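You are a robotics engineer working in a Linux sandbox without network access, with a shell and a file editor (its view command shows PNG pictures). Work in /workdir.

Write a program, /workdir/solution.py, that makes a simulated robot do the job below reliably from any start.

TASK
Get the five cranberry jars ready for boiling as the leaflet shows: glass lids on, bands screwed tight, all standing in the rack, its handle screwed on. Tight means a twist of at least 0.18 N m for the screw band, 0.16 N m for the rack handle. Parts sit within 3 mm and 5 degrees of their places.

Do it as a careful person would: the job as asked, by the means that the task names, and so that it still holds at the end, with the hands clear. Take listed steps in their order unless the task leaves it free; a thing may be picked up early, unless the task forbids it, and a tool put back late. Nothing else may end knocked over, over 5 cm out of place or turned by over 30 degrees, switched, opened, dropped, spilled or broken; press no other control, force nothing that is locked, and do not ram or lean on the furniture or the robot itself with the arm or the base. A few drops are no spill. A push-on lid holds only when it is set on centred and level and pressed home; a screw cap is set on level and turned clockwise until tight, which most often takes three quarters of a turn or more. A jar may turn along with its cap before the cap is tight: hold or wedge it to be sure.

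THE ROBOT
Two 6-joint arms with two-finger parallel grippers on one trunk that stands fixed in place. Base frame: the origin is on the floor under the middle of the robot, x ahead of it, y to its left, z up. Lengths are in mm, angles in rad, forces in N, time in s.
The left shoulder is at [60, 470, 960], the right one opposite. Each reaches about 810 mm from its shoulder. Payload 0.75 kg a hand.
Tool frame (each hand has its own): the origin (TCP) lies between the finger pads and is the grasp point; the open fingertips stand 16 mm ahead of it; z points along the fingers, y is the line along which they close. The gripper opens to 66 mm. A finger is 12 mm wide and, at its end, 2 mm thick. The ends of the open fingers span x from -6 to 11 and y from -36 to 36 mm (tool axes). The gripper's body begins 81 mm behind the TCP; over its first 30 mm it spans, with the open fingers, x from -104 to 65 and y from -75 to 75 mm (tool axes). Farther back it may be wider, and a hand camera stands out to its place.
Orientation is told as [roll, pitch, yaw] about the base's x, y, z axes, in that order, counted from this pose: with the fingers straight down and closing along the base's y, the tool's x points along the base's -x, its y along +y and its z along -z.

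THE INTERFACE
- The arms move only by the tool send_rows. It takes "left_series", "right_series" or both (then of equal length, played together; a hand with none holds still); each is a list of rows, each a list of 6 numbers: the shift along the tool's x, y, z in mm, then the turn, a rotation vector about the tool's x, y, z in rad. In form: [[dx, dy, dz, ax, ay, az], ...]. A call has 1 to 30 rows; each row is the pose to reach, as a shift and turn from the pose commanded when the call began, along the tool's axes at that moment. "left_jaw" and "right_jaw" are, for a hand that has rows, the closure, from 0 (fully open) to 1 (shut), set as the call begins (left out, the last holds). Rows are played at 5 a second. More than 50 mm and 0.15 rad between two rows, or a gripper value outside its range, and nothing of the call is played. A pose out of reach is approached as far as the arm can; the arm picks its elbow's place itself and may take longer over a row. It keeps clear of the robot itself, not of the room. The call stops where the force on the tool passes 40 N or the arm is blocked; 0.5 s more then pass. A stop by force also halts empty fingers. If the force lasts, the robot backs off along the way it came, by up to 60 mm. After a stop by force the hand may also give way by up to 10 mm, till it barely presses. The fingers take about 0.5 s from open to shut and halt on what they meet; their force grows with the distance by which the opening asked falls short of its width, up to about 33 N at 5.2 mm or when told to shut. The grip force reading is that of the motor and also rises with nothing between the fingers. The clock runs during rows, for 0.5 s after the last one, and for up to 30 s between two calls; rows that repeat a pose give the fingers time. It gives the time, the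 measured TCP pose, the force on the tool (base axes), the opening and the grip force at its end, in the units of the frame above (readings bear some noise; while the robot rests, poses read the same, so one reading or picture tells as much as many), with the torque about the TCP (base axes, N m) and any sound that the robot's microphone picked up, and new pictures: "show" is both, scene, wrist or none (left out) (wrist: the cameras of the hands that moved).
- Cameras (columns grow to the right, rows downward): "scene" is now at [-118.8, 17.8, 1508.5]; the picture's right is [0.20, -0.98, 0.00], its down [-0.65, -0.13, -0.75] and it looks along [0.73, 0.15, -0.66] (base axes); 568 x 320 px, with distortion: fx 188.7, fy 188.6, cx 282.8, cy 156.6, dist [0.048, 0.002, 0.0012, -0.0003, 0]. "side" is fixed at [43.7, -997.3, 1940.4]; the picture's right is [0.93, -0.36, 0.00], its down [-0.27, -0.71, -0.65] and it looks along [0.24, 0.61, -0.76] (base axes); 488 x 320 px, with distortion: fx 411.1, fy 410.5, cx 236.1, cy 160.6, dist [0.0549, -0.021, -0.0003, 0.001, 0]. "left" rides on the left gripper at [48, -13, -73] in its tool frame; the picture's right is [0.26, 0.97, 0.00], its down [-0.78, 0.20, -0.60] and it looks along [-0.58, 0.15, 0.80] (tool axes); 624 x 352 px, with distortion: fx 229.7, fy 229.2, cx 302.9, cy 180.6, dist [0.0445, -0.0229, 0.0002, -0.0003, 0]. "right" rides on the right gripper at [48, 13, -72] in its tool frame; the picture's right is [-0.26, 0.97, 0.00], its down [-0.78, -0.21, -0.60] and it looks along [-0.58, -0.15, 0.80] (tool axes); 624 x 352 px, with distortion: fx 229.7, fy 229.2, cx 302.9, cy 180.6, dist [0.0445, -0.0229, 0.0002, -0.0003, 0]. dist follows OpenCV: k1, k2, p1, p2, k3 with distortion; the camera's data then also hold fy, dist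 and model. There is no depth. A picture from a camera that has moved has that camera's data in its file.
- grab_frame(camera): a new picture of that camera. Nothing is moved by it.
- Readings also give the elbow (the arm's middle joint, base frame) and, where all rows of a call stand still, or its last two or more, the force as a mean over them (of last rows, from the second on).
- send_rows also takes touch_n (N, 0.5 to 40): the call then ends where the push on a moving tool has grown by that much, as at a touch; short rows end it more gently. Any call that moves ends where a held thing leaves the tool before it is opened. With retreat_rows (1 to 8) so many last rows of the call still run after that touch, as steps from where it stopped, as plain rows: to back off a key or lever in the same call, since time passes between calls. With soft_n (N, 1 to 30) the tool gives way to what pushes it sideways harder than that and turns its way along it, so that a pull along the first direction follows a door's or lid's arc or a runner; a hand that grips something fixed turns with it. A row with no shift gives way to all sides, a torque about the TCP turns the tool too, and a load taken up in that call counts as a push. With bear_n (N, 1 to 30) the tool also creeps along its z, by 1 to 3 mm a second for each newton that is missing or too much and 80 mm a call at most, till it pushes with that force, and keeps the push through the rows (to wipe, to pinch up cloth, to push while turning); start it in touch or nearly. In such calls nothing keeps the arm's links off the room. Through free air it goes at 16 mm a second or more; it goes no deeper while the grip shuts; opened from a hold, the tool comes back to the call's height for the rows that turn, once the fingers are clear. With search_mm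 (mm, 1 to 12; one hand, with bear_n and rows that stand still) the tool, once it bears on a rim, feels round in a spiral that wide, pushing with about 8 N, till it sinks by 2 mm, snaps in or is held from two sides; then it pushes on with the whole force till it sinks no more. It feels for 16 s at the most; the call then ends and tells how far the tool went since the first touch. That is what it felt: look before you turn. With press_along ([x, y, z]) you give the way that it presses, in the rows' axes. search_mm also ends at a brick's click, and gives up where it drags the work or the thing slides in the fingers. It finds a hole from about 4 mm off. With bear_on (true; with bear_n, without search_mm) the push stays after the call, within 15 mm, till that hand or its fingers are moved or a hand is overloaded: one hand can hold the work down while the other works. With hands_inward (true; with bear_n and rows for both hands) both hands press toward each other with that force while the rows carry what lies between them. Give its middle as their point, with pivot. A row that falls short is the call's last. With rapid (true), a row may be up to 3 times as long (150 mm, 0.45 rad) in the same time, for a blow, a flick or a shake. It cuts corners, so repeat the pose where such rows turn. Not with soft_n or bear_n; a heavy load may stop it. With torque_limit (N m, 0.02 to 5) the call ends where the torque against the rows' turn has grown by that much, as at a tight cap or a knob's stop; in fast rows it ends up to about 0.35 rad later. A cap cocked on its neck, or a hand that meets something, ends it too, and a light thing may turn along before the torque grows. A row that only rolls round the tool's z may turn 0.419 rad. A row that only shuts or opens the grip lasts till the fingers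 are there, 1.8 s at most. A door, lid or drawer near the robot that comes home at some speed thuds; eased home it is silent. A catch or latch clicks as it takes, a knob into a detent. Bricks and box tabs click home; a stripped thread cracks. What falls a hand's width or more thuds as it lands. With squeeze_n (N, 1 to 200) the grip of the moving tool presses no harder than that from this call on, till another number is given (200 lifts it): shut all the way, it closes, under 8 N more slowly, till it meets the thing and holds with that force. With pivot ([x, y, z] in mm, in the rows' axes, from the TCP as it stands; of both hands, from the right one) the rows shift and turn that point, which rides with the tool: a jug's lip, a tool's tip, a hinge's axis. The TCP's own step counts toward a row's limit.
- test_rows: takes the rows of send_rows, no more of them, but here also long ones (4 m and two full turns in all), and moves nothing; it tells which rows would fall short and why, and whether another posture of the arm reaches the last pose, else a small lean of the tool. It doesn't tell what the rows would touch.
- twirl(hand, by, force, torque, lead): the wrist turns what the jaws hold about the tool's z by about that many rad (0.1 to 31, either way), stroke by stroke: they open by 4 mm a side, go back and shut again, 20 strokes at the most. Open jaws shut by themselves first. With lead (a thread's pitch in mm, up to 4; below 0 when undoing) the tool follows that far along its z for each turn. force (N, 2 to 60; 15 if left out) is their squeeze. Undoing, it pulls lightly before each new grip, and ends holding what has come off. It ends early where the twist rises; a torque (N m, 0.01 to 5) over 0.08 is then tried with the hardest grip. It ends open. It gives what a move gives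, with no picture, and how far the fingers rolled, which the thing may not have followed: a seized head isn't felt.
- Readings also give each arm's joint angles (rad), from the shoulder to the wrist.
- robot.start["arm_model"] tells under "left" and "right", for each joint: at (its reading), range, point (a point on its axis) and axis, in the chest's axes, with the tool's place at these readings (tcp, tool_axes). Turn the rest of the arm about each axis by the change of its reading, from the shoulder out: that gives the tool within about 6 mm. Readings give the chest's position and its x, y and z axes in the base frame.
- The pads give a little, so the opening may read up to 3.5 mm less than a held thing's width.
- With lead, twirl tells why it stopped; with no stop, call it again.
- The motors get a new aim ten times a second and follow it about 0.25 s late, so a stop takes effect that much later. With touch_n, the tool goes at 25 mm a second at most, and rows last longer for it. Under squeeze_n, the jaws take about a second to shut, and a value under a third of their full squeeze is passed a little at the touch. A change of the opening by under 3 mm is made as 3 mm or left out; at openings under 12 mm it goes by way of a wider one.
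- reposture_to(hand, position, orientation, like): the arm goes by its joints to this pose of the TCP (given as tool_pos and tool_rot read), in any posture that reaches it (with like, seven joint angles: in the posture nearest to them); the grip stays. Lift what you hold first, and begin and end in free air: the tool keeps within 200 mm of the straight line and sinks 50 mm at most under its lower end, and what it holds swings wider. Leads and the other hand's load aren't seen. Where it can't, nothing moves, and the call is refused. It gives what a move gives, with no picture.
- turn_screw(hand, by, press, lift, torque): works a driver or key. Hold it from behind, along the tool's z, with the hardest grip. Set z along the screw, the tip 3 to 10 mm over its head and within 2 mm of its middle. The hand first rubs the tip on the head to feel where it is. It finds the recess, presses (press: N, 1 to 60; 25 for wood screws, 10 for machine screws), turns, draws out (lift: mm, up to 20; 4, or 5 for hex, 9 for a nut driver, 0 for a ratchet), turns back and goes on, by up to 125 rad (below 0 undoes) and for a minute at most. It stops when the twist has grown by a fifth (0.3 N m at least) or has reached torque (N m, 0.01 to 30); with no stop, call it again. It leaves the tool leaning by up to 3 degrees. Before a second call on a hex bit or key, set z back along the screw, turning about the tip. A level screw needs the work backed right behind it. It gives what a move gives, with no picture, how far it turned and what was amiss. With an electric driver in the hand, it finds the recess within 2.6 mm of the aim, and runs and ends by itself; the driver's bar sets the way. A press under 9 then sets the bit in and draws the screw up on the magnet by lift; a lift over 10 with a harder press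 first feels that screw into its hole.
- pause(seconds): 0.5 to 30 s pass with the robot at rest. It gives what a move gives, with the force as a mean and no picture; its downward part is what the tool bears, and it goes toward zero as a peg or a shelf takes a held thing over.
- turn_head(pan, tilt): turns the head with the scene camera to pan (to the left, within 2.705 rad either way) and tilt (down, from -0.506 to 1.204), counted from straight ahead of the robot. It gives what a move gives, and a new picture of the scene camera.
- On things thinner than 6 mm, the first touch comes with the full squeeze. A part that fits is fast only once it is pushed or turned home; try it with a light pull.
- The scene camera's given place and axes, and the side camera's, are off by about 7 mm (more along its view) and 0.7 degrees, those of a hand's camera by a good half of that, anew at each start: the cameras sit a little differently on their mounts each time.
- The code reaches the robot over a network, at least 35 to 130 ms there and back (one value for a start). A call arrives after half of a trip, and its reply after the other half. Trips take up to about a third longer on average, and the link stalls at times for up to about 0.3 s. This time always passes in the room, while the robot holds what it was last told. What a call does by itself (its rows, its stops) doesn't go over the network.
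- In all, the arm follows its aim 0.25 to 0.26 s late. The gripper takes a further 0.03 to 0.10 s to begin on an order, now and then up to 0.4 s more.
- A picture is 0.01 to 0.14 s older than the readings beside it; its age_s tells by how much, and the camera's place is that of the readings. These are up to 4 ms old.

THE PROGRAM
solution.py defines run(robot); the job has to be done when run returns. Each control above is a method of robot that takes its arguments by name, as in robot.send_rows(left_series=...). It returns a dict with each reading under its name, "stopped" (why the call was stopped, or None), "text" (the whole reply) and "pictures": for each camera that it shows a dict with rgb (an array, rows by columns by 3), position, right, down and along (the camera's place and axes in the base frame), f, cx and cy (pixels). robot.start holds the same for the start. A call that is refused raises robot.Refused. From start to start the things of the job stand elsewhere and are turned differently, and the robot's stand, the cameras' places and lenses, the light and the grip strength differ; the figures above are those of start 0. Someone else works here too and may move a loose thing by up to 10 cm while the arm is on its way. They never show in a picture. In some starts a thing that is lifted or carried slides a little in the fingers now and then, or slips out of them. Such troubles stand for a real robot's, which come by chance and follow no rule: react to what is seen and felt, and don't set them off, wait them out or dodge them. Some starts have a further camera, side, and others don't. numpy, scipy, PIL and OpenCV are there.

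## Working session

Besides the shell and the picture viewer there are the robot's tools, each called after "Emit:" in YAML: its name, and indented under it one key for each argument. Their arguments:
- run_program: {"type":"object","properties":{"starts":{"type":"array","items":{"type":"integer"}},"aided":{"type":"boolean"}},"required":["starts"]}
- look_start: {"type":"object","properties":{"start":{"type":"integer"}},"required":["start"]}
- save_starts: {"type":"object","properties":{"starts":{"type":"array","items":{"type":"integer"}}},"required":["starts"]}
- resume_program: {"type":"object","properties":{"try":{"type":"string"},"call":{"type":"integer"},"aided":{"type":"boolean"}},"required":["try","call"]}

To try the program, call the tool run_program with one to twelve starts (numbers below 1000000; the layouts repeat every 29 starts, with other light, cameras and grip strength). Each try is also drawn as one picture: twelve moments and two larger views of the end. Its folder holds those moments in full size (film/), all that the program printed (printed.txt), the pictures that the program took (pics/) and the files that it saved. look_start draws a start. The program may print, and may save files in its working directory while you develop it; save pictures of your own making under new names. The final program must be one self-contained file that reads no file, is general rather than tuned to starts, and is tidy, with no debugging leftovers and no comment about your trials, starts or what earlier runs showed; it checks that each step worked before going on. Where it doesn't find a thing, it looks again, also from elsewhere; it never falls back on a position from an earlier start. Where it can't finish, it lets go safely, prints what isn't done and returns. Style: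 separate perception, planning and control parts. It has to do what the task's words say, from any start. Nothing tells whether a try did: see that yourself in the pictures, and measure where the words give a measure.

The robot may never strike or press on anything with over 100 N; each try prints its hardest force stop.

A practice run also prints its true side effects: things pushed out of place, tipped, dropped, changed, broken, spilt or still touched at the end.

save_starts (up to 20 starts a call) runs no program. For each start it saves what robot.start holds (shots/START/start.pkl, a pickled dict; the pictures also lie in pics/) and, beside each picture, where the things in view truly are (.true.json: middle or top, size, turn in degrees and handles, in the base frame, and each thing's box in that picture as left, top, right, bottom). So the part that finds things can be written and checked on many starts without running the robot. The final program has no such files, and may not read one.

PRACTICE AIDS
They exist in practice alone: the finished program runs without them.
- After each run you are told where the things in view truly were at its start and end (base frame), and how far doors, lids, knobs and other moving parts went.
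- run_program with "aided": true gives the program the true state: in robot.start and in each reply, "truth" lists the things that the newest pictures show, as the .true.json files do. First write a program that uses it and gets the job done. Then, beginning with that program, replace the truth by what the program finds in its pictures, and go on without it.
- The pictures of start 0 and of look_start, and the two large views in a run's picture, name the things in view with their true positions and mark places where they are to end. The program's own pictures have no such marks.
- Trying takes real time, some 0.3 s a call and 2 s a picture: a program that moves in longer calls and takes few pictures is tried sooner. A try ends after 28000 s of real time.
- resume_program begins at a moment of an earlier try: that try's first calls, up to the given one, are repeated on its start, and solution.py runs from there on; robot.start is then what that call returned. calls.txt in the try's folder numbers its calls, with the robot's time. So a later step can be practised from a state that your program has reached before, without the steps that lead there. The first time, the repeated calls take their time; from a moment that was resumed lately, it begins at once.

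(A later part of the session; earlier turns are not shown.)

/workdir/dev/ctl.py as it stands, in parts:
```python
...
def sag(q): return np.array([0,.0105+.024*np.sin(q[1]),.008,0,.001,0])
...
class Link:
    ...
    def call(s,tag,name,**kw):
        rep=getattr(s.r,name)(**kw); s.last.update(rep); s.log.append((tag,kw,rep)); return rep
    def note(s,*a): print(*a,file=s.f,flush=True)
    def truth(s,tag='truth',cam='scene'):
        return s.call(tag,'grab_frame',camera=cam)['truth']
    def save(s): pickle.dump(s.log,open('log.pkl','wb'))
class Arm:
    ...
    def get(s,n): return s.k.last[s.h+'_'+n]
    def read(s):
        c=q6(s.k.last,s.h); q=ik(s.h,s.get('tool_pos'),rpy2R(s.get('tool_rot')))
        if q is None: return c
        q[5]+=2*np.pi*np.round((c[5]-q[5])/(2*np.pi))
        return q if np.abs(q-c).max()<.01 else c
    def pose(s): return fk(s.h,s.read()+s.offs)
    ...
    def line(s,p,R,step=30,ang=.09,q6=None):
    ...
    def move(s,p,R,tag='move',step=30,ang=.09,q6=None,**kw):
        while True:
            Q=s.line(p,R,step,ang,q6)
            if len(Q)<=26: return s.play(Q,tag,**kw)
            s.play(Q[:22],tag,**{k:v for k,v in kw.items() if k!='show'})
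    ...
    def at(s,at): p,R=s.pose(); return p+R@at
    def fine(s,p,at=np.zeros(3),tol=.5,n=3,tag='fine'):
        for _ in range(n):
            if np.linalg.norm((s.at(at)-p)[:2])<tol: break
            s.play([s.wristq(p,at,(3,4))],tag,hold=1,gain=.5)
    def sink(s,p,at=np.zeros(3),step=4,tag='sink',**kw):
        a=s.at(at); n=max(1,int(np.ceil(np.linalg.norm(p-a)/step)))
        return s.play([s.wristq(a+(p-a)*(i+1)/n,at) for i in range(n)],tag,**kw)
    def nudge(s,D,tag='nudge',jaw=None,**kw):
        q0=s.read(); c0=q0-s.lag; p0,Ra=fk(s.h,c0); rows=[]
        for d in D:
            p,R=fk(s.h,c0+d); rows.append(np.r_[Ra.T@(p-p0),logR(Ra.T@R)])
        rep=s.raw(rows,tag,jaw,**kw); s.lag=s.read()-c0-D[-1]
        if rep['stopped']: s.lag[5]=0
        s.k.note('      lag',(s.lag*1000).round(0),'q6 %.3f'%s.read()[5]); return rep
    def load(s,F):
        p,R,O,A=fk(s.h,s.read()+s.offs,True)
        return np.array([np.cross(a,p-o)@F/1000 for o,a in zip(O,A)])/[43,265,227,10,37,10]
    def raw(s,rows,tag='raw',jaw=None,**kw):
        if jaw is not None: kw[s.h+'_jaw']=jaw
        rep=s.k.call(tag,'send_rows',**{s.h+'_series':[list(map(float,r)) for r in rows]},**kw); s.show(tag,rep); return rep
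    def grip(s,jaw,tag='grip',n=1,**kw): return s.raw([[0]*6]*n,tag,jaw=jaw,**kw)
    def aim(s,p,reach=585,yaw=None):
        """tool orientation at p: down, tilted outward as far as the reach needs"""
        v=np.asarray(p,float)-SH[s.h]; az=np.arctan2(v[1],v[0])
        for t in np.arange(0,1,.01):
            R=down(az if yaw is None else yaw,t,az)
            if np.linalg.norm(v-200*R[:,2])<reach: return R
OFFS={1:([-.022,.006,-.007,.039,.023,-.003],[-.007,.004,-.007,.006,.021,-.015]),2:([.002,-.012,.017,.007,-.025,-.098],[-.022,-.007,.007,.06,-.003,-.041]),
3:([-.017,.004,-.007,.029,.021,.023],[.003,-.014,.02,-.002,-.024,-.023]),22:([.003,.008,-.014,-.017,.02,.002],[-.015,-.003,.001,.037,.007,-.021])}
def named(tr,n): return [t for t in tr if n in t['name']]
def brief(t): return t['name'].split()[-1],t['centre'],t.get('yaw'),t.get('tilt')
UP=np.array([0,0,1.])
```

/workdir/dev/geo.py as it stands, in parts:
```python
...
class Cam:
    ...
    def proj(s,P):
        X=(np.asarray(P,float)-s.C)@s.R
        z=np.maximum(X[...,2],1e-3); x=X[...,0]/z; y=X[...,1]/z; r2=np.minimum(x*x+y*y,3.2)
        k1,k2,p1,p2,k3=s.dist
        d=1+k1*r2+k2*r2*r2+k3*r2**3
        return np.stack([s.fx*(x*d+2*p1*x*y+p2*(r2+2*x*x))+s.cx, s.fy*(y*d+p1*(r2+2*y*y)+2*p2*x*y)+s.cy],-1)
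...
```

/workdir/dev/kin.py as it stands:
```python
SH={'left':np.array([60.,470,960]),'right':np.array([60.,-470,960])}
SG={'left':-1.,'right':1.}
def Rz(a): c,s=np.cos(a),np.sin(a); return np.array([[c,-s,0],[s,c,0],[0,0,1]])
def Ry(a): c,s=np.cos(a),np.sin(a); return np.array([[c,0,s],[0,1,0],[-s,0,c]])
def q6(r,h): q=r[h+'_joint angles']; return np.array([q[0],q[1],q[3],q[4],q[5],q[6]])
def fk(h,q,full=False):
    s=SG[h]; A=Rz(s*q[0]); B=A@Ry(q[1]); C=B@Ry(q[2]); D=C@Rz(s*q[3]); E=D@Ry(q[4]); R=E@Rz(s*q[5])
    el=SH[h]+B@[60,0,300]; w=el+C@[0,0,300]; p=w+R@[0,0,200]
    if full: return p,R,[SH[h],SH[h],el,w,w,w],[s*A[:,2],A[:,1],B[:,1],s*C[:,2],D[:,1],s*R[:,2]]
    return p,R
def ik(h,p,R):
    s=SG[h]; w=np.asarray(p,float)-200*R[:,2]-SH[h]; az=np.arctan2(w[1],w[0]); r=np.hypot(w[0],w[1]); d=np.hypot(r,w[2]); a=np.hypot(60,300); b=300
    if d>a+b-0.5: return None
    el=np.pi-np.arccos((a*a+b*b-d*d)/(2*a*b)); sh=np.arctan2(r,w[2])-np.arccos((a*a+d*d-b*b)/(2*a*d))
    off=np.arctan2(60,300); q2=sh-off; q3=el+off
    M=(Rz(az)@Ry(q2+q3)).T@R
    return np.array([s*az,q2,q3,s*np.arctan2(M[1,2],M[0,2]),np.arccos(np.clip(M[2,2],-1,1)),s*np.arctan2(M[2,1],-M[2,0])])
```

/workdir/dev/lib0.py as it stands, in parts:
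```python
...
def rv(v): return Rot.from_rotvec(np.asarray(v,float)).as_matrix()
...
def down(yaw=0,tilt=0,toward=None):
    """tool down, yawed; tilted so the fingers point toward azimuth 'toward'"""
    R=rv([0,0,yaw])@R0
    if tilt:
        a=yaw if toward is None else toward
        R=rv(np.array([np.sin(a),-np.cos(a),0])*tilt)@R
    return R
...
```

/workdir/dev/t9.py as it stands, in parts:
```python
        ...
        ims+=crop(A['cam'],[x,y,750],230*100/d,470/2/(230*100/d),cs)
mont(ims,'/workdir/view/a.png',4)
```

```bash
cd /workdir
python3 - <<'E'
import pickle
L=pickle.load(open('runs/011_start1/log.pkl','rb'))
ks=set()
for t,kw,r in L: ks|=set(r)
print(ks)
for t,kw,r in L:
    for l in r['text'].split('\n'):
        if 'sound' in l or 'heard' in l: print(t,l)
P=pickle.load(open('dev/poses2.pkl','rb')); print(type(P),len(P)); 
k=list(P)[0] if isinstance(P,dict) else 0; print(k,P[k])
E
cat dev/t10.py | head -60
```

```text
{'left_wrist_torque', 'right_tool_rot', 'left_wrist_force', 'chest axes', 'taken', 'right_tool_pos', "right joints allow a turn about the tool's z of", 'right_mean force', 'text', 'truth', 'left_joint angles', 'right_elbow', 'right_wrist_torque', 'left_elbow', 'pictures', 'left_mean force', 'left_grip_width', 'left_grasp_force', 'left_tool_pos', 'clock', 'right_wrist_force', 'chest position', 'right_joint angles', 'head pan, tilt', 'left_tool_rot', 'right_grasp_force', 'right_grip_width', 'arm_model', 'stopped'}
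import sys; sys.path.insert(0,'/workdir/dev')
from geo import *; from mont import mont
from t7 import grav,fk,SH
out=pickle.load(open('/workdir/dev/poses.pkl','rb')); rng=np.random.default_rng(0)
names='br bi bz lr lz rr rz wc wr wz jr jz'.split()
D=np.array([28.2,18.5,19.5,24.5,12,104,3,70.5,30,22,24,67.5]); ds=np.array([.3,.3,.3,.3,1,.3,.5,1.5,1,.5,.5,.5])
def world(truth,D,dyaw=0):
    br,bi,bz,lr,lz,rr,rz,wc,wr,wz,jr,jz=D; L=[];cyl=[]
    for t in truth:
        x,y,z=t['centre']; z0,z1=t['foot_top_z']
        if 'band' in t['name']: L+=[ring([x,y,z0+bz],br,40),ring([x,y,z0+bz],bi,30)]
        if 'lid' in t['name']: L+=[ring([x,y,z0+lz],lr,30)]
        if 'jar' in t['name']: cyl.append((np.array([x,y]),29,z0,z1-2)); L+=[ring([x,y,z0+jz],jr,30)]
        if 'rack' in t['name']:
            L+=[ring([x,y,z0+rz],rr,150)]
            for k in range(5):
                a=np.radians(t['yaw']+90+72*k)+dyaw; L+=[ring([x+wc*np.cos(a),y+wc*np.sin(a),z0+wz],wr,30)]
    return (*cat(L),cyl)
sig=np.array([4,4,4,.02,.02,.02,.005])
for it in range(4):
    S=np.diag(1/ds**2)*.3; b=np.zeros(12)
    for (run,h),(mount,res,_) in out.items():
        for A in res:
            c=A['cam']; im=Img(c.rgb); tr=A['r']['truth']; P,T,cyl=world(tr,D); v=visible(c,P,A['mask'],cyl); n=normals(c,P[v],T[v])[1]
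            x=np.zeros(7)
            if it in(0,2): x[:6]=search(im,lambda x:c.moved(x).proj(P[v]),sig[:6]*.6,n,rng,N=500,scales=(2,1,0.01))
            f=lambda x:c.moved(x).proj(world(tr,D+(x[7:] if len(x)>7 else 0),x[6])[0][v])
            x,C,wt,rs=refine(im,f,x,sig,n,(3,2,2))
            k=c.moved(x); R=k.R@mount.R.T; A.update(p=k.C-R@mount.C,R=R,w=wt.mean(),cam=k,C=C,n=wt.sum())
            x=np.r_[x,np.zeros(12)]; s=np.r_[sig,ds]; u0=f(x); J=np.stack([((f(x+np.eye(19)[i]*s[i]*.01)-u0)*n).sum(1)/s[i]/.01 for i in range(19)],-1)
            d,w=im.edges(u0,n,2); w=w/(1+d**2)**2; H=J.T@(w[:,None]*J); g=J.T@(w*d); Ai=np.linalg.inv(H[:7,:7]+np.diag(1/sig**2))
            S+=H[7:,7:]-H[7:,:7]@Ai@H[:7,7:]; b+=g[7:]-H[7:,:7]@Ai@g[:7]
    D=D+1.5*np.linalg.solve(S,b); print(dict(zip(names,D.round(2).tolist())))
pickle.dump(out,open('/workdir/dev/poses2.pkl','wb'))Traceback (most recent call last):
  File "<stdin>", line 9, in <module>
ModuleNotFoundError: No module named 'geo'
```

```bash
cd /workdir; cat > dev/t15.py <<'E'
import sys; sys.path.insert(0,'/workdir/dev')
from geo import *
out=pickle.load(open('/workdir/dev/poses2.pkl','rb'))
for (run,h),(mount,res,_) in out.items():
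    if h!='left': continue
    print(run,len(res),[A['cam'].C.round(0).tolist() for A in res][:3])
    ims=[]
    for i,A in enumerate(res[:12]):
        im=A['cam'].rgb[::-1,::-1,::-1].copy(); cv2.putText(im,str(i),(5,25),0,.8,(0,255,255),2); ims.append(cv2.resize(im,None,fx=.75,fy=.75,interpolation=cv2.INTER_AREA))
    while len(ims)%3: ims.append(ims[0]*0)
    cv2.imwrite('view/h_%s.png'%run.split('/')[-1] if isinstance(run,str) else 'x.png',np.vstack([np.hstack(ims[i:i+3]) for i in range(0,len(ims),3)]))
E
python3 dev/t15.py; ls view
```

```text
004_start7 4 [[400.0, 226.0, 966.0], [430.0, 165.0, 965.0], [452.0, 132.0, 900.0]]
005_start1 16 [[490.0, 475.0, 1009.0], [505.0, 479.0, 1021.0], [461.0, 450.0, 995.0]]
005_start2 16 [[368.0, 441.0, 956.0], [469.0, 420.0, 954.0], [358.0, 224.0, 1013.0]]
005_start3 16 [[332.0, 419.0, 961.0], [399.0, 375.0, 1034.0], [417.0, 333.0, 994.0]]
005_start22 15 [[399.0, 244.0, 1024.0], [448.0, 345.0, 981.0], [504.0, 344.0, 944.0]]
a.png
b.png
h_004_start7.png
h_005_start1.png
h_005_start2.png
h_005_start22.png
h_005_start3.png
med_left.png
med_right.png
```

View /workdir/view/h_005_start2.png

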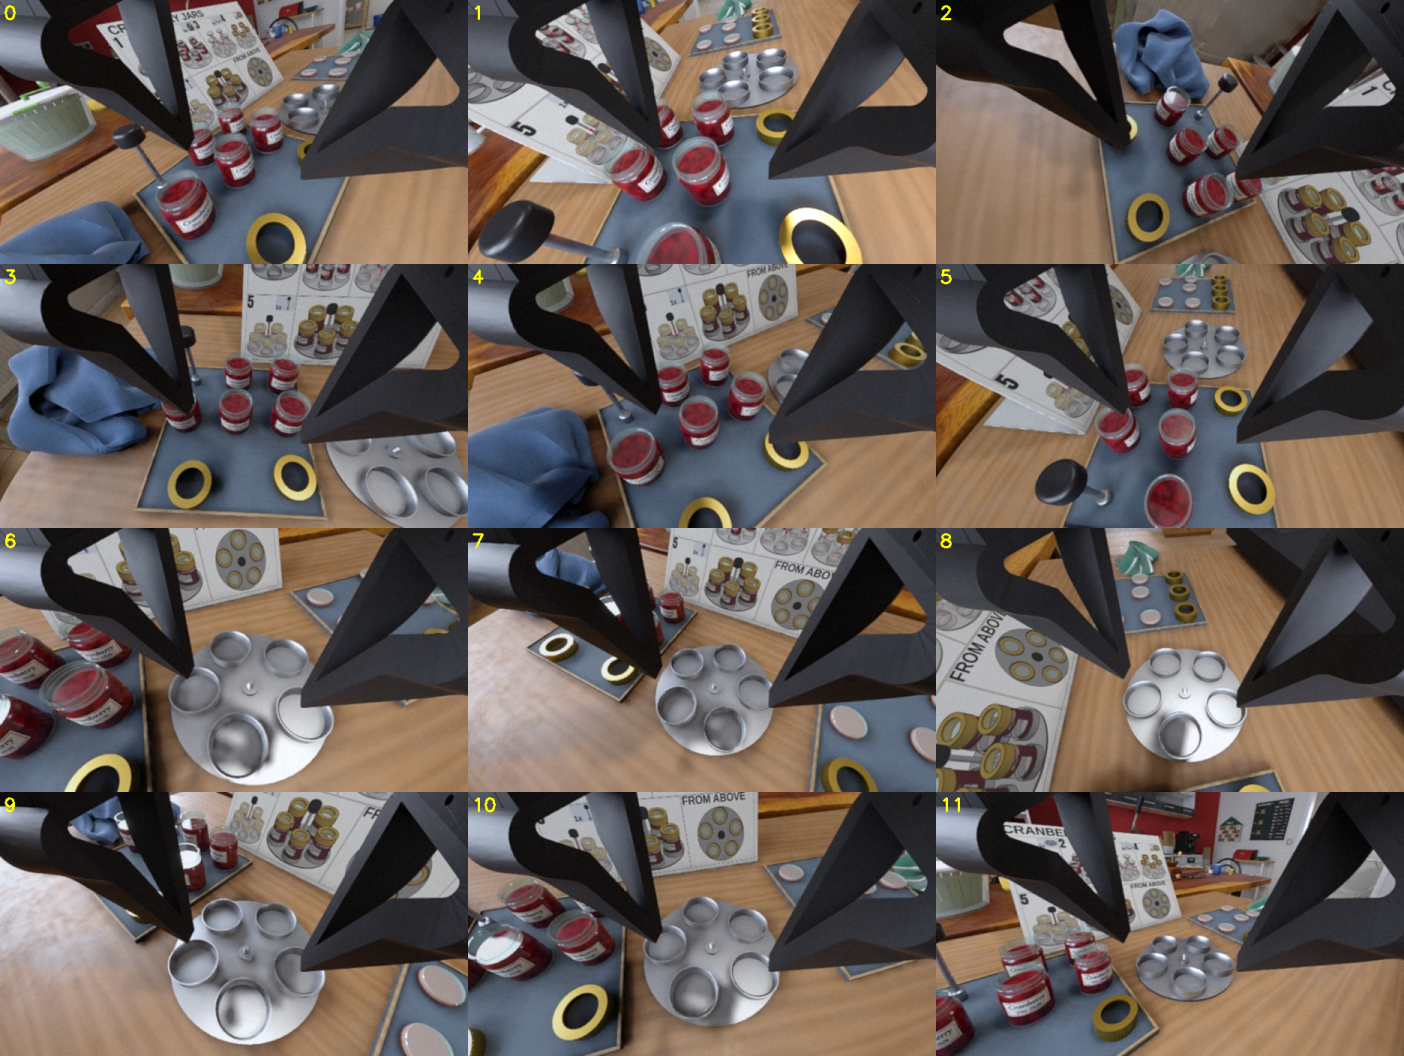

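View /workdir/view/h_005_start1.png

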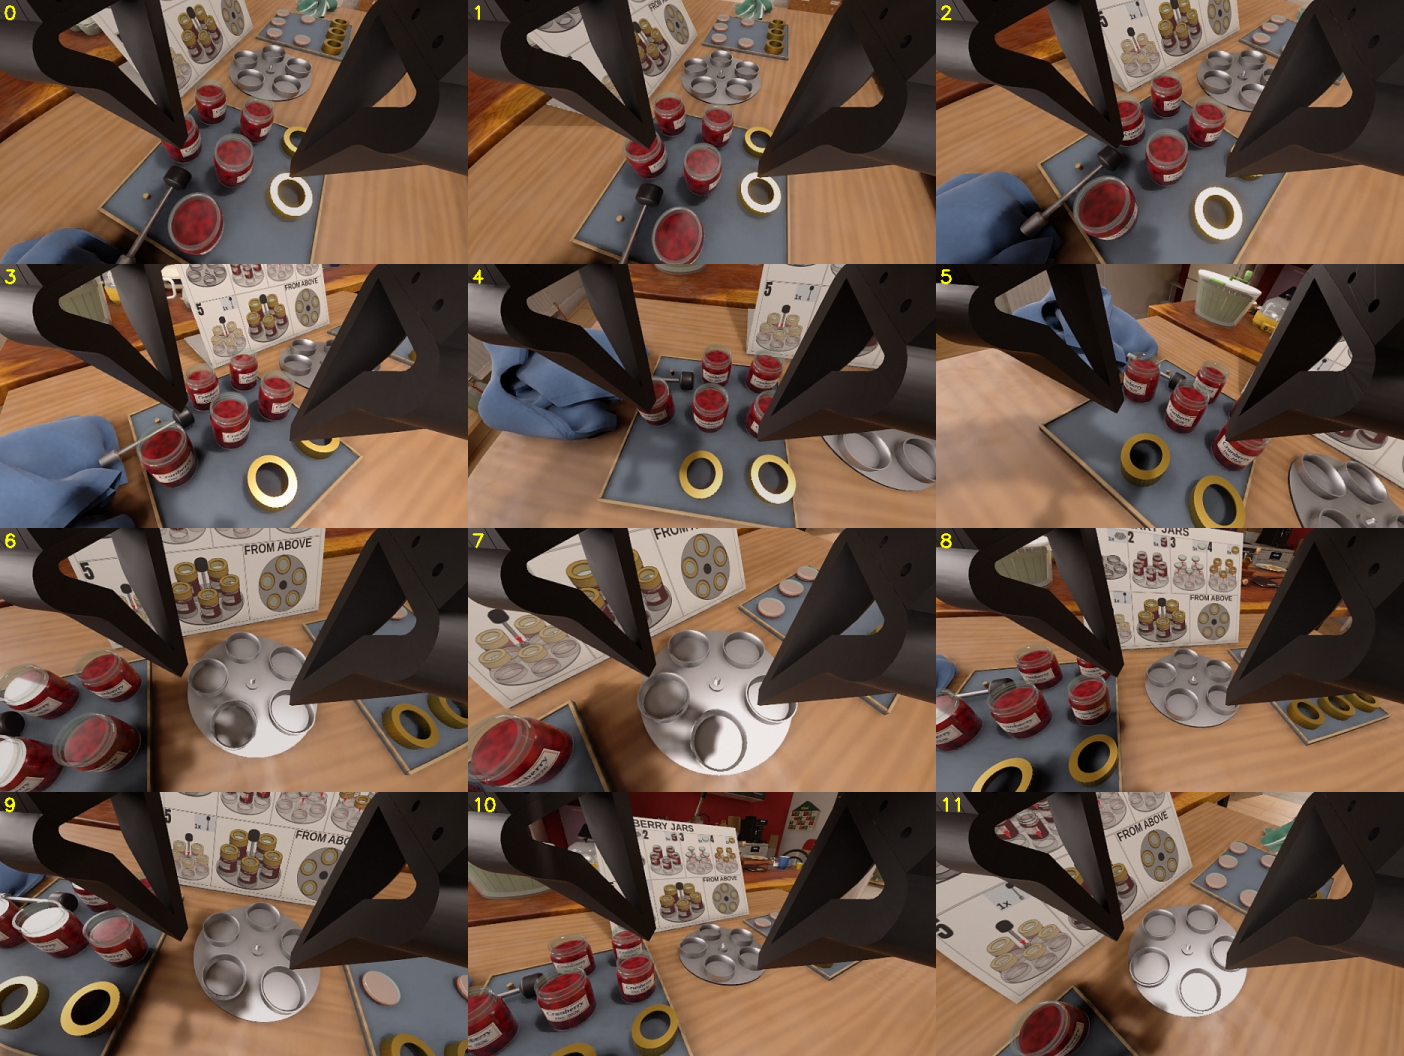

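```bash
cd /workdir; cat > dev/t15.py <<'E'
import sys; sys.path.insert(0,'/workdir/dev')
from geo import *
out=pickle.load(open('/workdir/dev/poses2.pkl','rb'))
def plane(cam,o,u,v,ur,vr,s=3):
    U,V=np.meshgrid(np.arange(*ur,1/s),np.arange(vr[1],vr[0],-1/s)); uv=cam.proj(o+U[...,None]*u+V[...,None]*v).astype(np.float32)
    im=cv2.remap(cam.rgb[...,::-1].copy(),uv[...,0],uv[...,1],cv2.INTER_CUBIC); im=(255*(im/255.)**.6).astype(np.uint8)
    for z in range(vr[0],vr[1],10): y=int((vr[1]-z)*s); cv2.line(im,(0,y),(8,y),(0,255,255),1); cv2.putText(im,str(z),(9,y+3),0,.3,(0,255,255),1)
    for x in range(ur[0],ur[1],10): xx=int((x-ur[0])*s); cv2.line(im,(xx,0),(xx,12 if x==0 else 6),(0,255,255),1)
    return im
res=out[('005_start2','left')][1]; ims=[]
o=np.array([623,411,751.])
for i in (0,1,2,3,4,5):
    c=res[i]['cam']; d=o-c.C; u=np.array([d[1],-d[0],0]); u/=np.linalg.norm(u); ims.append(plane(c,o,u,np.array([0,0,1.]),(-40,40),(-20,150)))
A=np.hstack(ims)
res=out[('005_start1','left')][1]; ims=[]
for i in (0,1,2,3):
    c=res[i]['cam']; ims.append(plane(c,np.array([590,480,765.]),np.array([0,-1.,0]),np.array([1.,0,0]),(-120,120),(-40,50)))
B=np.vstack([np.hstack(ims[:2]),np.hstack(ims[2:])])
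cv2.imwrite('view/a.png',np.vstack([A,B]))
E
python3 dev/t15.py
```

```text
(no output)
```

View /workdir/view/a.png

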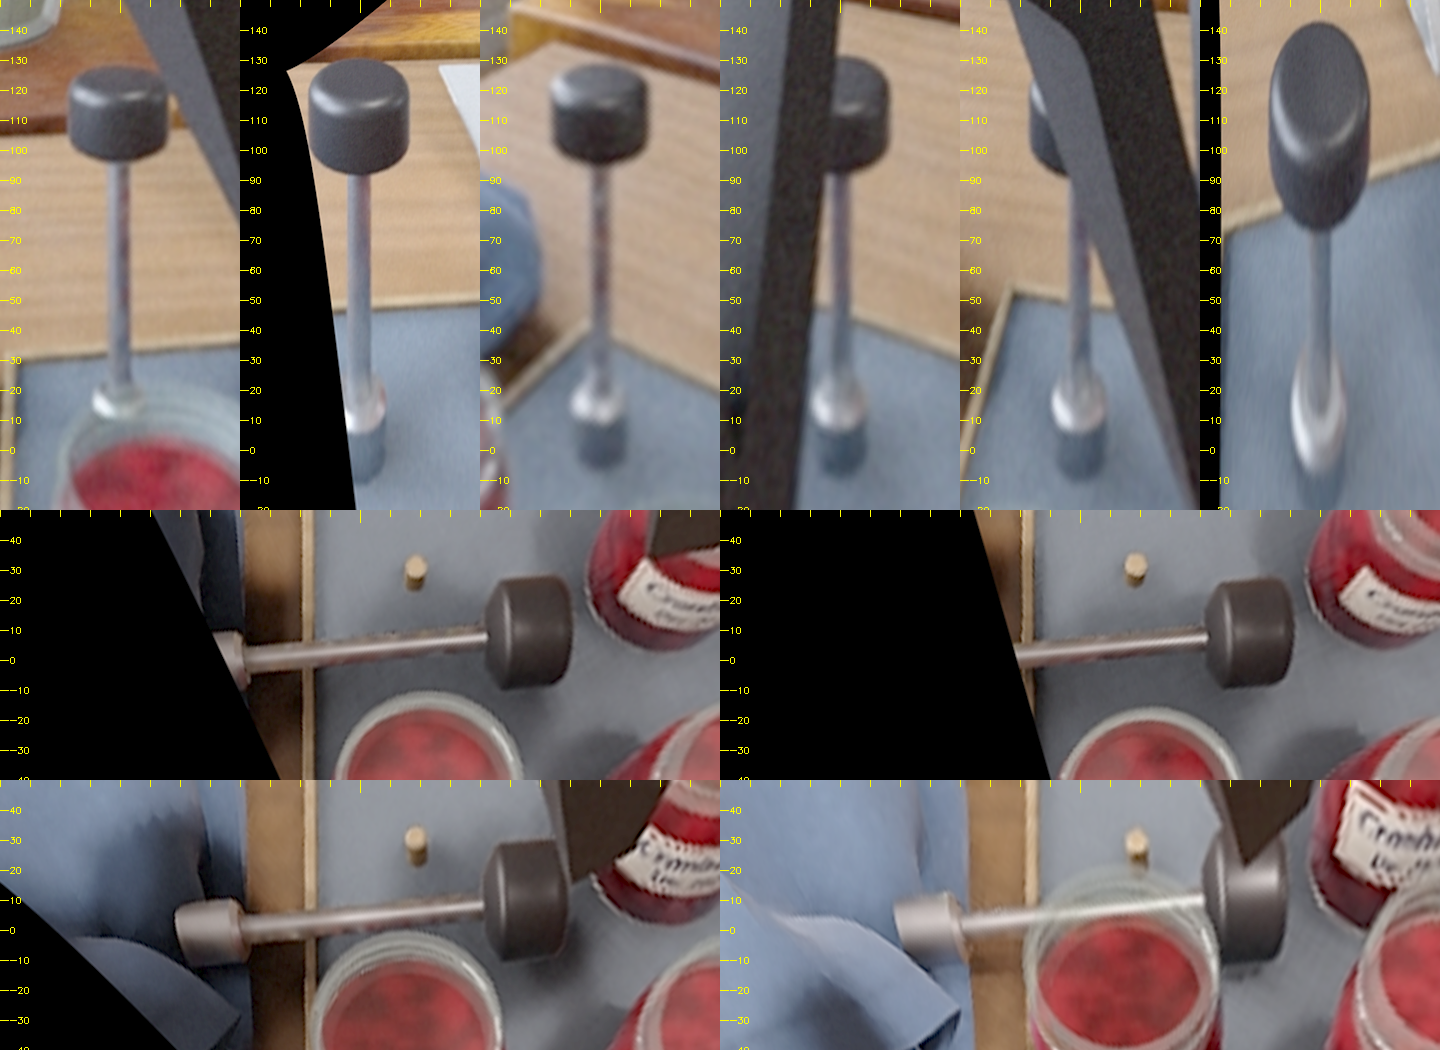

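```bash
cd /workdir
cat > dev/e7.py <<'E'
np.set_printoptions(suppress=True,precision=2)
TIP=np.array([3.8,0,15.2]); E6=np.eye(6)[5]
def run(robot):
    k=Link(robot)
    try: job(k)
    finally: k.save()
def near(tr,n,p): return min(named(tr,n),key=lambda t:np.linalg.norm(np.array(t['centre'][:2])-np.array(p)[:2]))
def azim(h,p): return np.arctan2(*(np.array(p)-SH[h])[1::-1])
def drag(k,L,rack):
    g=np.r_[rack[:2],745+9]; R=L.aim(g+[0,0,60]); p=g-R@TIP
    L.move(p+110*UP,R,jaw=.3); L.move(p+30*UP,R,step=20,show='wrist'); L.sink(g,TIP,step=8); L.grip(1,n=3)
    g=L.at(TIP)
    for tgt in ([305,rack[1],g[2]],[305,0,g[2]]):
        R=L.aim(np.array(tgt)); L.move(np.array(tgt)-R@TIP,R,tag='drag',step=14,ang=.04)
    L.grip(.3,n=2); p,R=L.pose(); L.move(p+100*UP,R,step=20,jaw=0,show='wrist')
    return named(k.last['truth'],'rack')[0]
def transfer(k,A,t,dest,gz,err,drop):
    name=t['name'].split()[-1]; c=np.array(t['centre']); z0=t['foot_top_z'][0]; hh=c[2]-z0; g=np.r_[c[:2],z0+gz]
    R=A.aim(g+[0,0,90],reach=588); p=g-R@TIP; hi=max(p[2]+90,915 if name=='jar' else 880)
    q=A.pose()[0]; A.move(np.r_[p[:2],hi],R,jaw=0); A.move(p+40*UP,R,step=20,show='wrist'); A.move(p,R,step=8); A.grip(1,n=3)
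    p,R=A.pose(); foot=R.T@(np.r_[c[:2],z0]-p); A.move(np.r_[p[:2],hi],R,step=20)
    R=rv([0,0,azim(A.h,dest)-azim(A.h,c)])@R
    A.move(np.r_[(dest-R@foot)[:2],hi],R); up=28 if name=='jar' else 20; A.move(dest+up*UP-R@foot,R,step=15,hold=1,show='wrist')
    t=near(k.last['truth'],name,dest); d=np.array(t['centre'])-A.at(foot); foot=foot+A.pose()[1].T@(d*[1,1,0]); k.note('  d',d,t['tilt'])
    dest=dest+err; A.sink(dest+(up-6)*UP,foot); A.fine(dest,foot,n=2,tol=.8); k.note('  miss',A.at(foot)-dest+err)
    A.sink(dest-drop*UP,foot,step=3,hold=1,show='wrist'); k.note('  ERR',err,'foot',A.at(foot)-dest+err,[brief(t) for t in k.last['truth'] if np.linalg.norm(np.array(t['centre'][:2])-dest[:2])<20 or 'rack' in t['name']])
    A.grip(0,n=3); p,R=A.pose(); A.move(p+50*UP,R,step=15,show='wrist'); k.note('  END',[brief(t) for t in k.last['truth'] if np.linalg.norm(np.array(t['centre'][:2])-dest[:2])<30 or 'rack' in t['name']])
    A.move(np.r_[p[:2],hi],R); return k.last['truth']
def tolerance(k,L,Rr,tr,tang):
    rk=drag(k,L,np.array(named(tr,'rack')[0]['centre'])); t2=[rk]
    def wells(rk): return [np.r_[np.array(rk['centre'][:2])+71.5*np.array([np.cos(a),np.sin(a)]),749] for a in np.radians(rk['yaw']+90+72*np.arange(5))]
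    order=sorted(range(5),key=lambda i:np.linalg.norm(wells(rk)[i]-SH['right']))[:3]
    def err(h,p,e): a=azim(h,p)+tang; return e*np.array([np.cos(a),np.sin(a),0])
    J=[]
    for i,t,e in zip(order,sorted(named(tr,'jar'),key=lambda t:t['centre'][0]),(2.5,4,5.5)):
        w=wells(named(t2,'rack')[0])[i]; t2=transfer(k,L,t,w,44,err('left',w,e),5)
    L.move([300,450,1000],down(0)); t2=k.truth(); J=[np.array(near(t2,'jar',wells(named(t2,'rack')[0])[i])['centre']) for i in order]
    for j,t,e in zip(J,sorted(named(tr,'lid'),key=lambda t:t['centre'][0]),(2,3.5,5)): t2=transfer(k,Rr,t,np.r_[j[:2],j[2]+28],7.5,err('right',j,e),4)
    for j,t,e in zip(J,[t for t in named(tr,'band') if t['centre'][1]<0],(2,3.5,5)): t2=transfer(k,Rr,t,np.r_[j[:2],j[2]+28],6,err('right',j,-e),5)
    Rr.move([250,-560,1050],down(0)); k.truth()
def handle(k,A,rk,foot):
    S=np.r_[rk['centre'][:2],767.]; az=azim(A.h,S); R=down(az)
    p,_=A.pose(); A.move(np.r_[(S-R@foot)[:2],950],R,show='both'); A.move(S+25*UP-R@foot,R,step=15,hold=1,show='wrist')
    u=np.array([np.cos(az),np.sin(az),0]); v=np.cross(UP,u); best=None
    for e in [(0,0),(2,0),(4,0),(-2,0),(-4,0),(0,2),(0,4),(0,-2),(0,-4)]:
        T=S+e[0]*u+e[1]*v; A.move(T+16*UP-R@foot,R); A.sink(T+5*UP,foot); A.fine(T,foot,n=2,tol=.7); a=A.at(foot)-S
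        A.sink(T-10*UP,foot,step=3,hold=1); b=A.at(foot)-S; k.note('  PROBE',e,'from',a@u,a@v,'to',b@u,b@v,'z',b[2])
        if best is None or b[2]<best[0]: best=(b[2],S+b*[1,1,0])
        A.sink(A.at(foot)*[1,1,0]+[0,0,775],foot,step=5)
    T=best[1]; A.move(T+16*UP-R@foot,R,show='wrist'); k.note(named(k.last['truth'],'rack')); A.sink(T+5*UP,foot); A.fine(T,foot,n=2,tol=.7); A.sink(T,foot)
    r=A.raw([[0]*6]*3,'search',bear_n=10,search_mm=6,show='both'); k.note(r['text'][-400:],A.at(foot)-S)
    A.lag=sag(A.read())-A.load(-10*UP); A.nudge([(A.lag-sag(A.read()))*(i+1)/2 for i in range(2)],'unload')
    A.grip(.1,n=3,show='both')
    for i in range(1): A.nudge([-E6*.4*(j+1) for j in range(7)],'back',show='wrist')
    for stroke in range(3):
        A.grip(1,n=3); d=A.load(-10*UP); A.nudge([d*(i+1)/2 for i in range(2)],'press')
        for i in range(7):
            r=A.nudge([E6*.2*(j+1) for j in range(4)],'roll',torque_limit=.3)
            if r['stopped']: break
        k.note(named(k.truth('stroke',A.h),'rack'))
        A.nudge([(A.lag-sag(A.read()))*(i+1)/2 for i in range(2)],'unload'); A.grip(.1,n=2)
        if r['stopped'] or stroke==2: break
        for i in range(2): A.nudge([-E6*.4*(j+1) for j in range(7)],'back')
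    p,R=A.pose(); A.move(p+60*UP,R,step=15,show='both')
def job(k):
    k.call('head','turn_head',pan=.1,tilt=.9); rack=named(k.last['truth'] if named(k.last['truth'],'rack') else k.log[0][2]['truth'],'rack')[0]['centre']
    st={572:1,495:2,508:22}.get(int(rack[0]),3); k.note('start',st)
    L=Arm(k,'left',OFFS[st][0]); Rr=Arm(k,'right',OFFS[st][1])
    Rr.move([250,-560,1050],down(0),step=45,ang=.13); L.move([250,560,1050],down(0),step=45,ang=.13); tr=k.truth()
    if st in(3,22): return tolerance(k,L,Rr,tr,0 if st==3 else np.pi/2)
    rk=drag(k,L,np.array(rack))
    if st==2:
        g=np.array([623,411,751+106.]); R=down(azim('left',g)); p=g-R@TIP
        L.move([450,380,980],R,jaw=0); L.move([570,415,950],R,show='wrist'); L.move(p+45*UP,R,show='wrist'); L.move(p,R,step=8); L.fine(g,TIP,n=2); L.grip(1,n=3,show='wrist')
        p,R=L.pose(); foot=R.T@(np.array([623,411,751.])-p); L.move(p+25*UP,R,step=8); L.move([560,411,955],R,step=15,show='wrist'); handle(k,L,rk,foot)
    else:
        ax=np.array([-.09,1,0]); ax/=np.linalg.norm(ax); knob=np.array([599,425,768.]); g=knob+62*ax-9*UP
        R=np.c_[ax,np.cross(-UP,ax),-UP]; p=g-R@TIP
        L.move([450,380,980],down(0)); L.move(p+130*UP,R,jaw=.55,show='wrist'); L.move(p+50*UP,R,show='wrist'); L.move(p,R,step=8); L.fine(g,TIP,n=2); L.grip(1,n=3,show='wrist')
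        p,R=L.pose(); kn=R.T@(knob-p); k.note('knob in hand',kn); L.move(p+130*UP,R,step=15,show='wrist')
        L.move([400,250,950],down(-np.pi/2)); K=np.array([330,-30,960.]); RL=down(-np.pi/2,np.pi/4); RR=down(np.pi/2,np.pi/4)
        L.move(K-RL@kn,RL,hold=1,show='both'); K=L.at(kn); a=L.pose()[1][:,0]; k.note('axis',a,RR[:,2])
        G=np.array([2.5,0,9.]); Rr.move(K-RR@G-110*RR[:,2],RR,jaw=0,show='wrist'); Rr.move(K-RR@G-40*RR[:,2],RR,step=15,show='wrist'); Rr.move(K-RR@G,RR,step=8); Rr.fine(K,G,n=1)
        Rr.grip(1,n=3,show='both'); k.truth('ho','left'); p,R=Rr.pose(); foot=R.T@(K+112*a-p); k.note('foot',foot)
        L.grip(.3,n=2); p,R=L.pose(); L.move(p-70*R[:,2],R,step=15); L.move([300,450,1000],down(0)); handle(k,Rr,rk,foot)
E
cat dev/lib0.py dev/kin.py dev/ctl.py dev/e7.py > solution.py; python3 - <<'E'
import json,glob
for s in (3,):
    t=json.load(open(f'/workdir/shots/{s}/pics/000_scene.true.json'))
    t=t if isinstance(t,list) else t.get('things',t)
    print([(o['name'][-4:],o['centre']) for o in t])
import collections
Z=collections.Counter()
for f in glob.glob('/workdir/shots/*/pics/000_scene.true.json'):
    t=json.load(open(f)); t=t if isinstance(t,list) else t.get('things',t)
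    for o in t: Z[(o['name'],tuple(o['foot_top_z']),tuple(o['size']),o['tilt'])]+=1
print(Z)
E
```

```text
[('rack', [564.0, 114.0, 756.0]), (' jar', [623.0, 375.0, 785.0]), (' lid', [623.0, -89.0, 757.0]), (' jar', [624.0, 302.0, 785.0]), (' lid', [646.0, -163.0, 757.0]), (' jar', [458.0, 423.0, 785.0]), (' lid', [604.0, -269.0, 757.0]), (' jar', [535.0, 375.0, 785.0]), (' lid', [535.0, -89.0, 757.0]), (' jar', [535.0, 289.0, 785.0]), (' lid', [528.0, -225.0, 757.0]), ('band', [281.0, 377.0, 755.0]), ('band', [447.0, 289.0, 761.0]), ('band', [447.0, -89.0, 761.0]), ('band', [447.0, -175.0, 761.0]), ('band', [447.0, -261.0, 761.0])]
Counter({('cranberry jar', (751.0, 819.0), (54.0, 54.0, 68.0), 0): 200, ('glass sealing lid', (751.0, 764.0), (49.0, 49.0, 13.0), 0): 200, ('screw band', (751.0, 770.0), (56.0, 56.0, 20.0), 0): 190, ('preserving rack', (745.0, 767.0), (208.0, 208.0, 22.0), 0): 40, ('screw band', (745.0, 764.0), (56.0, 56.0, 20.0), 0): 10})
```

Emit:
run_program:
  starts: [1,2,3,22]
  aided: true

```text
start 1: the program ran to its end; ended at 218 s after 136 calls; force stops 0; side effects: none; picture: runs/012_start1/film.png
truly, at the start (base frame, mm): preserving rack middle [572.0, 94.0, 756.0], turned -94.0 degrees; cranberry jar middle [623.0, 375.0, 785.0], turned -90.0 degrees; glass sealing lid middle [623.0, -89.0, 757.0], turned -90.0 degrees; cranberry jar middle [623.0, 289.0, 785.0], turned -90.0 degrees; glass sealing lid middle [646.0, -251.0, 757.0], turned 96.0 degrees; cranberry jar middle [535.0, 461.0, 785.0], turned -90.0 degrees; glass sealing lid middle [552.0, -249.0, 757.0], turned -126.0 degrees; cranberry jar middle [535.0, 375.0, 785.0], turned -90.0 degrees; glass sealing lid middle [535.0, -89.0, 757.0],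 turned -90.0 degrees; cranberry jar middle [535.0, 289.0, 785.0], turned -90.0 degrees; glass sealing lid middle [637.0, -173.0, 757.0], turned -180.0 degrees; screw band middle [447.0, 375.0, 761.0], turned -90.0 degrees; screw band middle [455.0, 282.0, 761.0], turned -138.0 degrees; screw band middle [447.0, -89.0, 761.0], turned -90.0 degrees; screw band middle [447.0, -175.0, 761.0], turned -90.0 degrees; screw band middle [447.0, -261.0, 761.0], turned -90.0 degrees
truly, at the end (base frame, mm): preserving rack middle [295.0, -1.0, 756.0], turned -103.0 degrees; cranberry jar middle [623.0, 375.0, 785.0], turned -90.0 degrees; glass sealing lid middle [623.0, -89.0, 757.0], turned -90.0 degrees; cranberry jar middle [623.0, 289.0, 785.0], turned -90.0 degrees; glass sealing lid middle [646.0, -251.0, 757.0], turned 96.0 degrees; cranberry jar middle [533.0, 461.0, 785.0], turned -90.0 degrees; glass sealing lid middle [552.0, -249.0, 757.0], turned -126.0 degrees; cranberry jar middle [535.0, 375.0, 785.0], turned -90.0 degrees; glass sealing lid middle [535.0, -89.0, 757.0], turned -90.0 degrees; cranberry jar middle [535.0, 289.0, 785.0], turned -90.0 degrees; glass sealing lid middle [637.0, -173.0, 757.0], turned -180.0 degrees; screw band middle [447.0, 375.0, 761.0], turned -90.0 degrees; screw band middle [455.0, 282.0, 761.0], turned -138.0 degrees; screw band middle [447.0, -89.0, 761.0], turned -90.0 degrees; screw band middle [447.0, -175.0, 761.0], turned -90.0 degrees; screw band middle [447.0, -261.0, 761.0], turned -90.0 degrees

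start 2: the program ran to its end; ended at 194 s after 123 calls; force stops 0; side effects: none; picture: runs/012_start2/film.png
truly, at the start (base frame, mm): preserving rack middle [495.0, 70.0, 756.0], turned -89.0 degrees; cranberry jar middle [623.0, 325.0, 785.0], turned -90.0 degrees; glass sealing lid middle [623.0, -139.0, 757.0], turned -90.0 degrees; cranberry jar middle [623.0, 239.0, 785.0], turned -90.0 degrees; glass sealing lid middle [551.0, -325.0, 757.0], turned -93.0 degrees; cranberry jar middle [535.0, 411.0, 785.0], turned -90.0 degrees; glass sealing lid middle [646.0, -297.0, 757.0], turned -47.0 degrees; cranberry jar middle [535.0, 325.0, 785.0], turned -90.0 degrees; glass sealing lid middle [535.0, -139.0, 757.0], turned -90.0 degrees; cranberry jar middle [535.0, 239.0, 785.0], turned -90.0 degrees; glass sealing lid middle [553.0, -251.0, 757.0], turned 42.0 degrees; screw band middle [433.0, 381.0, 761.0], turned -163.0 degrees; screw band middle [447.0, 239.0, 761.0], turned -90.0 degrees; screw band middle [447.0, -139.0, 761.0], turned -90.0 degrees; screw band middle [447.0, -225.0, 761.0], turned -90.0 degrees; screw band middle [447.0, -311.0, 761.0], turned -90.0 degrees
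truly, at the end (base frame, mm): preserving rack middle [302.0, -4.0, 756.0], turned -105.0 degrees; cranberry jar middle [623.0, 325.0, 785.0], turned -90.0 degrees; glass sealing lid middle [623.0, -139.0, 757.0], turned -90.0 degrees; cranberry jar middle [623.0, 239.0, 785.0], turned -90.0 degrees; glass sealing lid middle [551.0, -325.0, 757.0], turned -93.0 degrees; cranberry jar middle [535.0, 411.0, 785.0], turned -90.0 degrees; glass sealing lid middle [646.0, -297.0, 757.0], turned -47.0 degrees; cranberry jar middle [535.0, 325.0, 785.0], turned -90.0 degrees; glass sealing lid middle [535.0, -139.0, 757.0], turned -90.0 degrees; cranberry jar middle [535.0, 239.0, 785.0], turned -90.0 degrees; glass sealing lid middle [553.0, -251.0, 757.0], turned 42.0 degrees; screw band middle [433.0, 381.0, 761.0], turned -163.0 degrees; screw band middle [447.0, 239.0, 761.0], turned -90.0 degrees; screw band middle [447.0, -139.0, 761.0], turned -90.0 degrees; screw band middle [447.0, -225.0, 761.0], turned -90.0 degrees; screw band middle [447.0, -311.0, 761.0], turned -90.0 degrees

start 3: the program crashed; ended at 39 s after 17 calls; force stops 0; side effects: pj jar2 is still touched; picture: runs/012_start3/film.png
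truly, at the start (base frame, mm): preserving rack middle [564.0, 114.0, 756.0], turned -89.0 degrees; cranberry jar middle [623.0, 375.0, 785.0], turned -90.0 degrees; glass sealing lid middle [623.0, -89.0, 757.0], turned -90.0 degrees; cranberry jar middle [624.0, 302.0, 785.0], turned -177.0 degrees; glass sealing lid middle [646.0, -163.0, 757.0], turned 32.0 degrees; cranberry jar middle [458.0, 423.0, 785.0], turned 169.0 degrees; glass sealing lid middle [604.0, -269.0, 757.0], turned 81.0 degrees; cranberry jar middle [535.0, 375.0, 785.0], turned -90.0 degrees; glass sealing lid middle [535.0, -89.0, 757.0], turned -90.0 degrees; cranberry jar middle [535.0, 289.0, 785.0], turned -90.0 degrees; glass sealing lid middle [528.0, -225.0, 757.0], turned 72.0 degrees; screw band middle [281.0, 377.0, 755.0], turned -80.0 degrees; screw band middle [447.0, 289.0, 761.0], turned -90.0 degrees; screw band middle [447.0, -89.0, 761.0], turned -90.0 degrees; screw band middle [447.0, -175.0, 761.0], turned -90.0 degrees; screw band middle [447.0, -261.0, 761.0], turned -90.0 degrees
truly, at the end (base frame, mm): preserving rack middle [304.0, 4.0, 756.0], turned -106.0 degrees; cranberry jar middle [623.0, 375.0, 785.0], turned -90.0 degrees; glass sealing lid middle [623.0, -89.0, 757.0], turned -90.0 degrees; cranberry jar middle [624.0, 302.0, 785.0], turned -177.0 degrees; glass sealing lid middle [646.0, -163.0, 757.0], turned 32.0 degrees; cranberry jar middle [458.0, 422.0, 887.0], turned 170.0 degrees; glass sealing lid middle [604.0, -269.0, 757.0], turned 81.0 degrees; cranberry jar middle [535.0, 375.0, 785.0], turned -90.0 degrees; glass sealing lid middle [535.0, -89.0, 757.0], turned -90.0 degrees; cranberry jar middle [535.0, 289.0, 785.0], turned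 -90.0 degrees; glass sealing lid middle [528.0, -225.0, 757.0], turned 72.0 degrees; screw band middle [281.0, 377.0, 755.0], turned -80.0 degrees; screw band middle [447.0, 289.0, 761.0], turned -90.0 degrees; screw band middle [447.0, -89.0, 761.0], turned -90.0 degrees; screw band middle [447.0, -175.0, 761.0], turned -90.0 degrees; screw band middle [447.0, -261.0, 761.0], turned -90.0 degrees
Traceback (most recent call last):
  File "solution.py", line 168, in run
    try: job(k)
         ~~~^^^
  File "solution.py", line 233, in job
    if st in(3,22): return tolerance(k,L,Rr,tr,0 if st==3 else np.pi/2)
                           ~~~~~~~~~^^^^^^^^^^^^^^^^^^^^^^^^^^^^^^^^^^^
  File "solution.py", line 199, in tolerance
    w=wells(named(t2,'rack')[0])[i]; t2=transfer(k,L,t,w,44,err('left',w,e),5)
                                        ~~~~~~~~^^^^^^^^^^^^^^^^^^^^^^^^^^^^^^
  File "solution.py", line 186, in transfer
    A.move(np.r_[(dest-R@foot)[:2],hi],R); up=28 if name=='jar' else 20; A.move(dest+up*UP-R@foot,R,step=15,hold=1,show='wrist')
    ~~~~~~^^^^^^^^^^^^^^^^^^^^^^^^^^^^^^^
  File "solution.py", line 117, in move
    Q=s.line(p,R,step,ang,q6)
  File "solution.py", line 106, in line
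    q=s.read()+s.offs; p0,Ra=fk(s.h,q); p=np.asarray(p,float); q1=ikc(s.h,p,R)
                                                                  ~~~^^^^^^^^^
  File "solution.py", line 63, in ikc
    if q is None: raise ValueError('out of reach %s'%np.round(p))
                  ^^^^^^^^^^^^^^^^^^^^^^^^^^^^^^^^^^^^^^^^^^^^^^^
ValueError: out of reach [308. -71. 915.]

start 22: the program crashed; ended at 63 s after 31 calls; force stops 0; side effects: pj jar3 is still touched; picture: runs/012_start22/film.png
truly, at the start (base frame, mm): preserving rack middle [508.0, -6.0, 756.0], turned 5.0 degrees; cranberry jar middle [612.0, 267.0, 785.0], turned -84.0 degrees; glass sealing lid middle [601.0, -203.0, 757.0], turned 102.0 degrees; cranberry jar middle [623.0, 189.0, 785.0], turned -90.0 degrees; glass sealing lid middle [623.0, -275.0, 757.0], turned -90.0 degrees; cranberry jar middle [535.0, 361.0, 785.0], turned -90.0 degrees; glass sealing lid middle [600.0, -353.0, 757.0], turned 92.0 degrees; cranberry jar middle [535.0, 275.0, 785.0], turned -90.0 degrees; glass sealing lid middle [535.0, -189.0, 757.0], turned -90.0 degrees; cranberry jar middle [535.0, 189.0, 785.0], turned -90.0 degrees; glass sealing lid middle [535.0, -275.0, 757.0], turned -90.0 degrees; screw band middle [330.0, 283.0, 755.0], turned 92.0 degrees; screw band middle [447.0, 189.0, 761.0], turned -90.0 degrees; screw band middle [435.0, -197.0, 761.0], turned -14.0 degrees; screw band middle [447.0, -275.0, 761.0], turned -90.0 degrees; screw band middle [469.0, -354.0, 761.0], turned -88.0 degrees
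truly, at the end (base frame, mm): preserving rack middle [304.0, -2.0, 756.0], turned -16.0 degrees; cranberry jar middle [612.0, 267.0, 785.0], turned -84.0 degrees; glass sealing lid middle [601.0, -203.0, 757.0], turned 102.0 degrees; cranberry jar middle [623.0, 189.0, 785.0], turned -90.0 degrees; glass sealing lid middle [623.0, -275.0, 757.0], turned -90.0 degrees; cranberry jar middle [248.0, -46.0, 783.0], turned -146.0 degrees; glass sealing lid middle [600.0, -353.0, 757.0], turned 92.0 degrees; cranberry jar middle [535.0, 273.0, 884.0], turned -90.0 degrees; glass sealing lid middle [535.0, -189.0, 757.0], turned -90.0 degrees; cranberry jar middle [535.0, 189.0, 785.0], turned -90.0 degrees; glass sealing lid middle [535.0, -275.0, 757.0], turned -90.0 degrees; screw band middle [330.0, 283.0, 755.0], turned 92.0 degrees; screw band middle [447.0, 189.0, 761.0], turned -90.0 degrees; screw band middle [435.0, -197.0, 761.0], turned -14.0 degrees; screw band middle [447.0, -275.0, 761.0], turned -90.0 degrees; screw band middle [469.0, -354.0, 761.0], turned -88.0 degrees
Traceback (most recent call last):
  File "solution.py", line 168, in run
    try: job(k)
         ~~~^^^
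  File "solution.py", line 233, in job
    if st in(3,22): return tolerance(k,L,Rr,tr,0 if st==3 else np.pi/2)
                           ~~~~~~~~~^^^^^^^^^^^^^^^^^^^^^^^^^^^^^^^^^^^
  File "solution.py", line 199, in tolerance
    w=wells(named(t2,'rack')[0])[i]; t2=transfer(k,L,t,w,44,err('left',w,e),5)
                                        ~~~~~~~~^^^^^^^^^^^^^^^^^^^^^^^^^^^^^^
  File "solution.py", line 186, in transfer
    A.move(np.r_[(dest-R@foot)[:2],hi],R); up=28 if name=='jar' else 20; A.move(dest+up*UP-R@foot,R,step=15,hold=1,show='wrist')
    ~~~~~~^^^^^^^^^^^^^^^^^^^^^^^^^^^^^^^
  File "solution.py", line 117, in move
    Q=s.line(p,R,step,ang,q6)
  File "solution.py", line 106, in line
    q=s.read()+s.offs; p0,Ra=fk(s.h,q); p=np.asarray(p,float); q1=ikc(s.h,p,R)
                                                                  ~~~^^^^^^^^^
  File "solution.py", line 63, in ikc
    if q is None: raise ValueError('out of reach %s'%np.round(p))
                  ^^^^^^^^^^^^^^^^^^^^^^^^^^^^^^^^^^^^^^^^^^^^^^^
ValueError: out of reach [330. -74. 915.]
```

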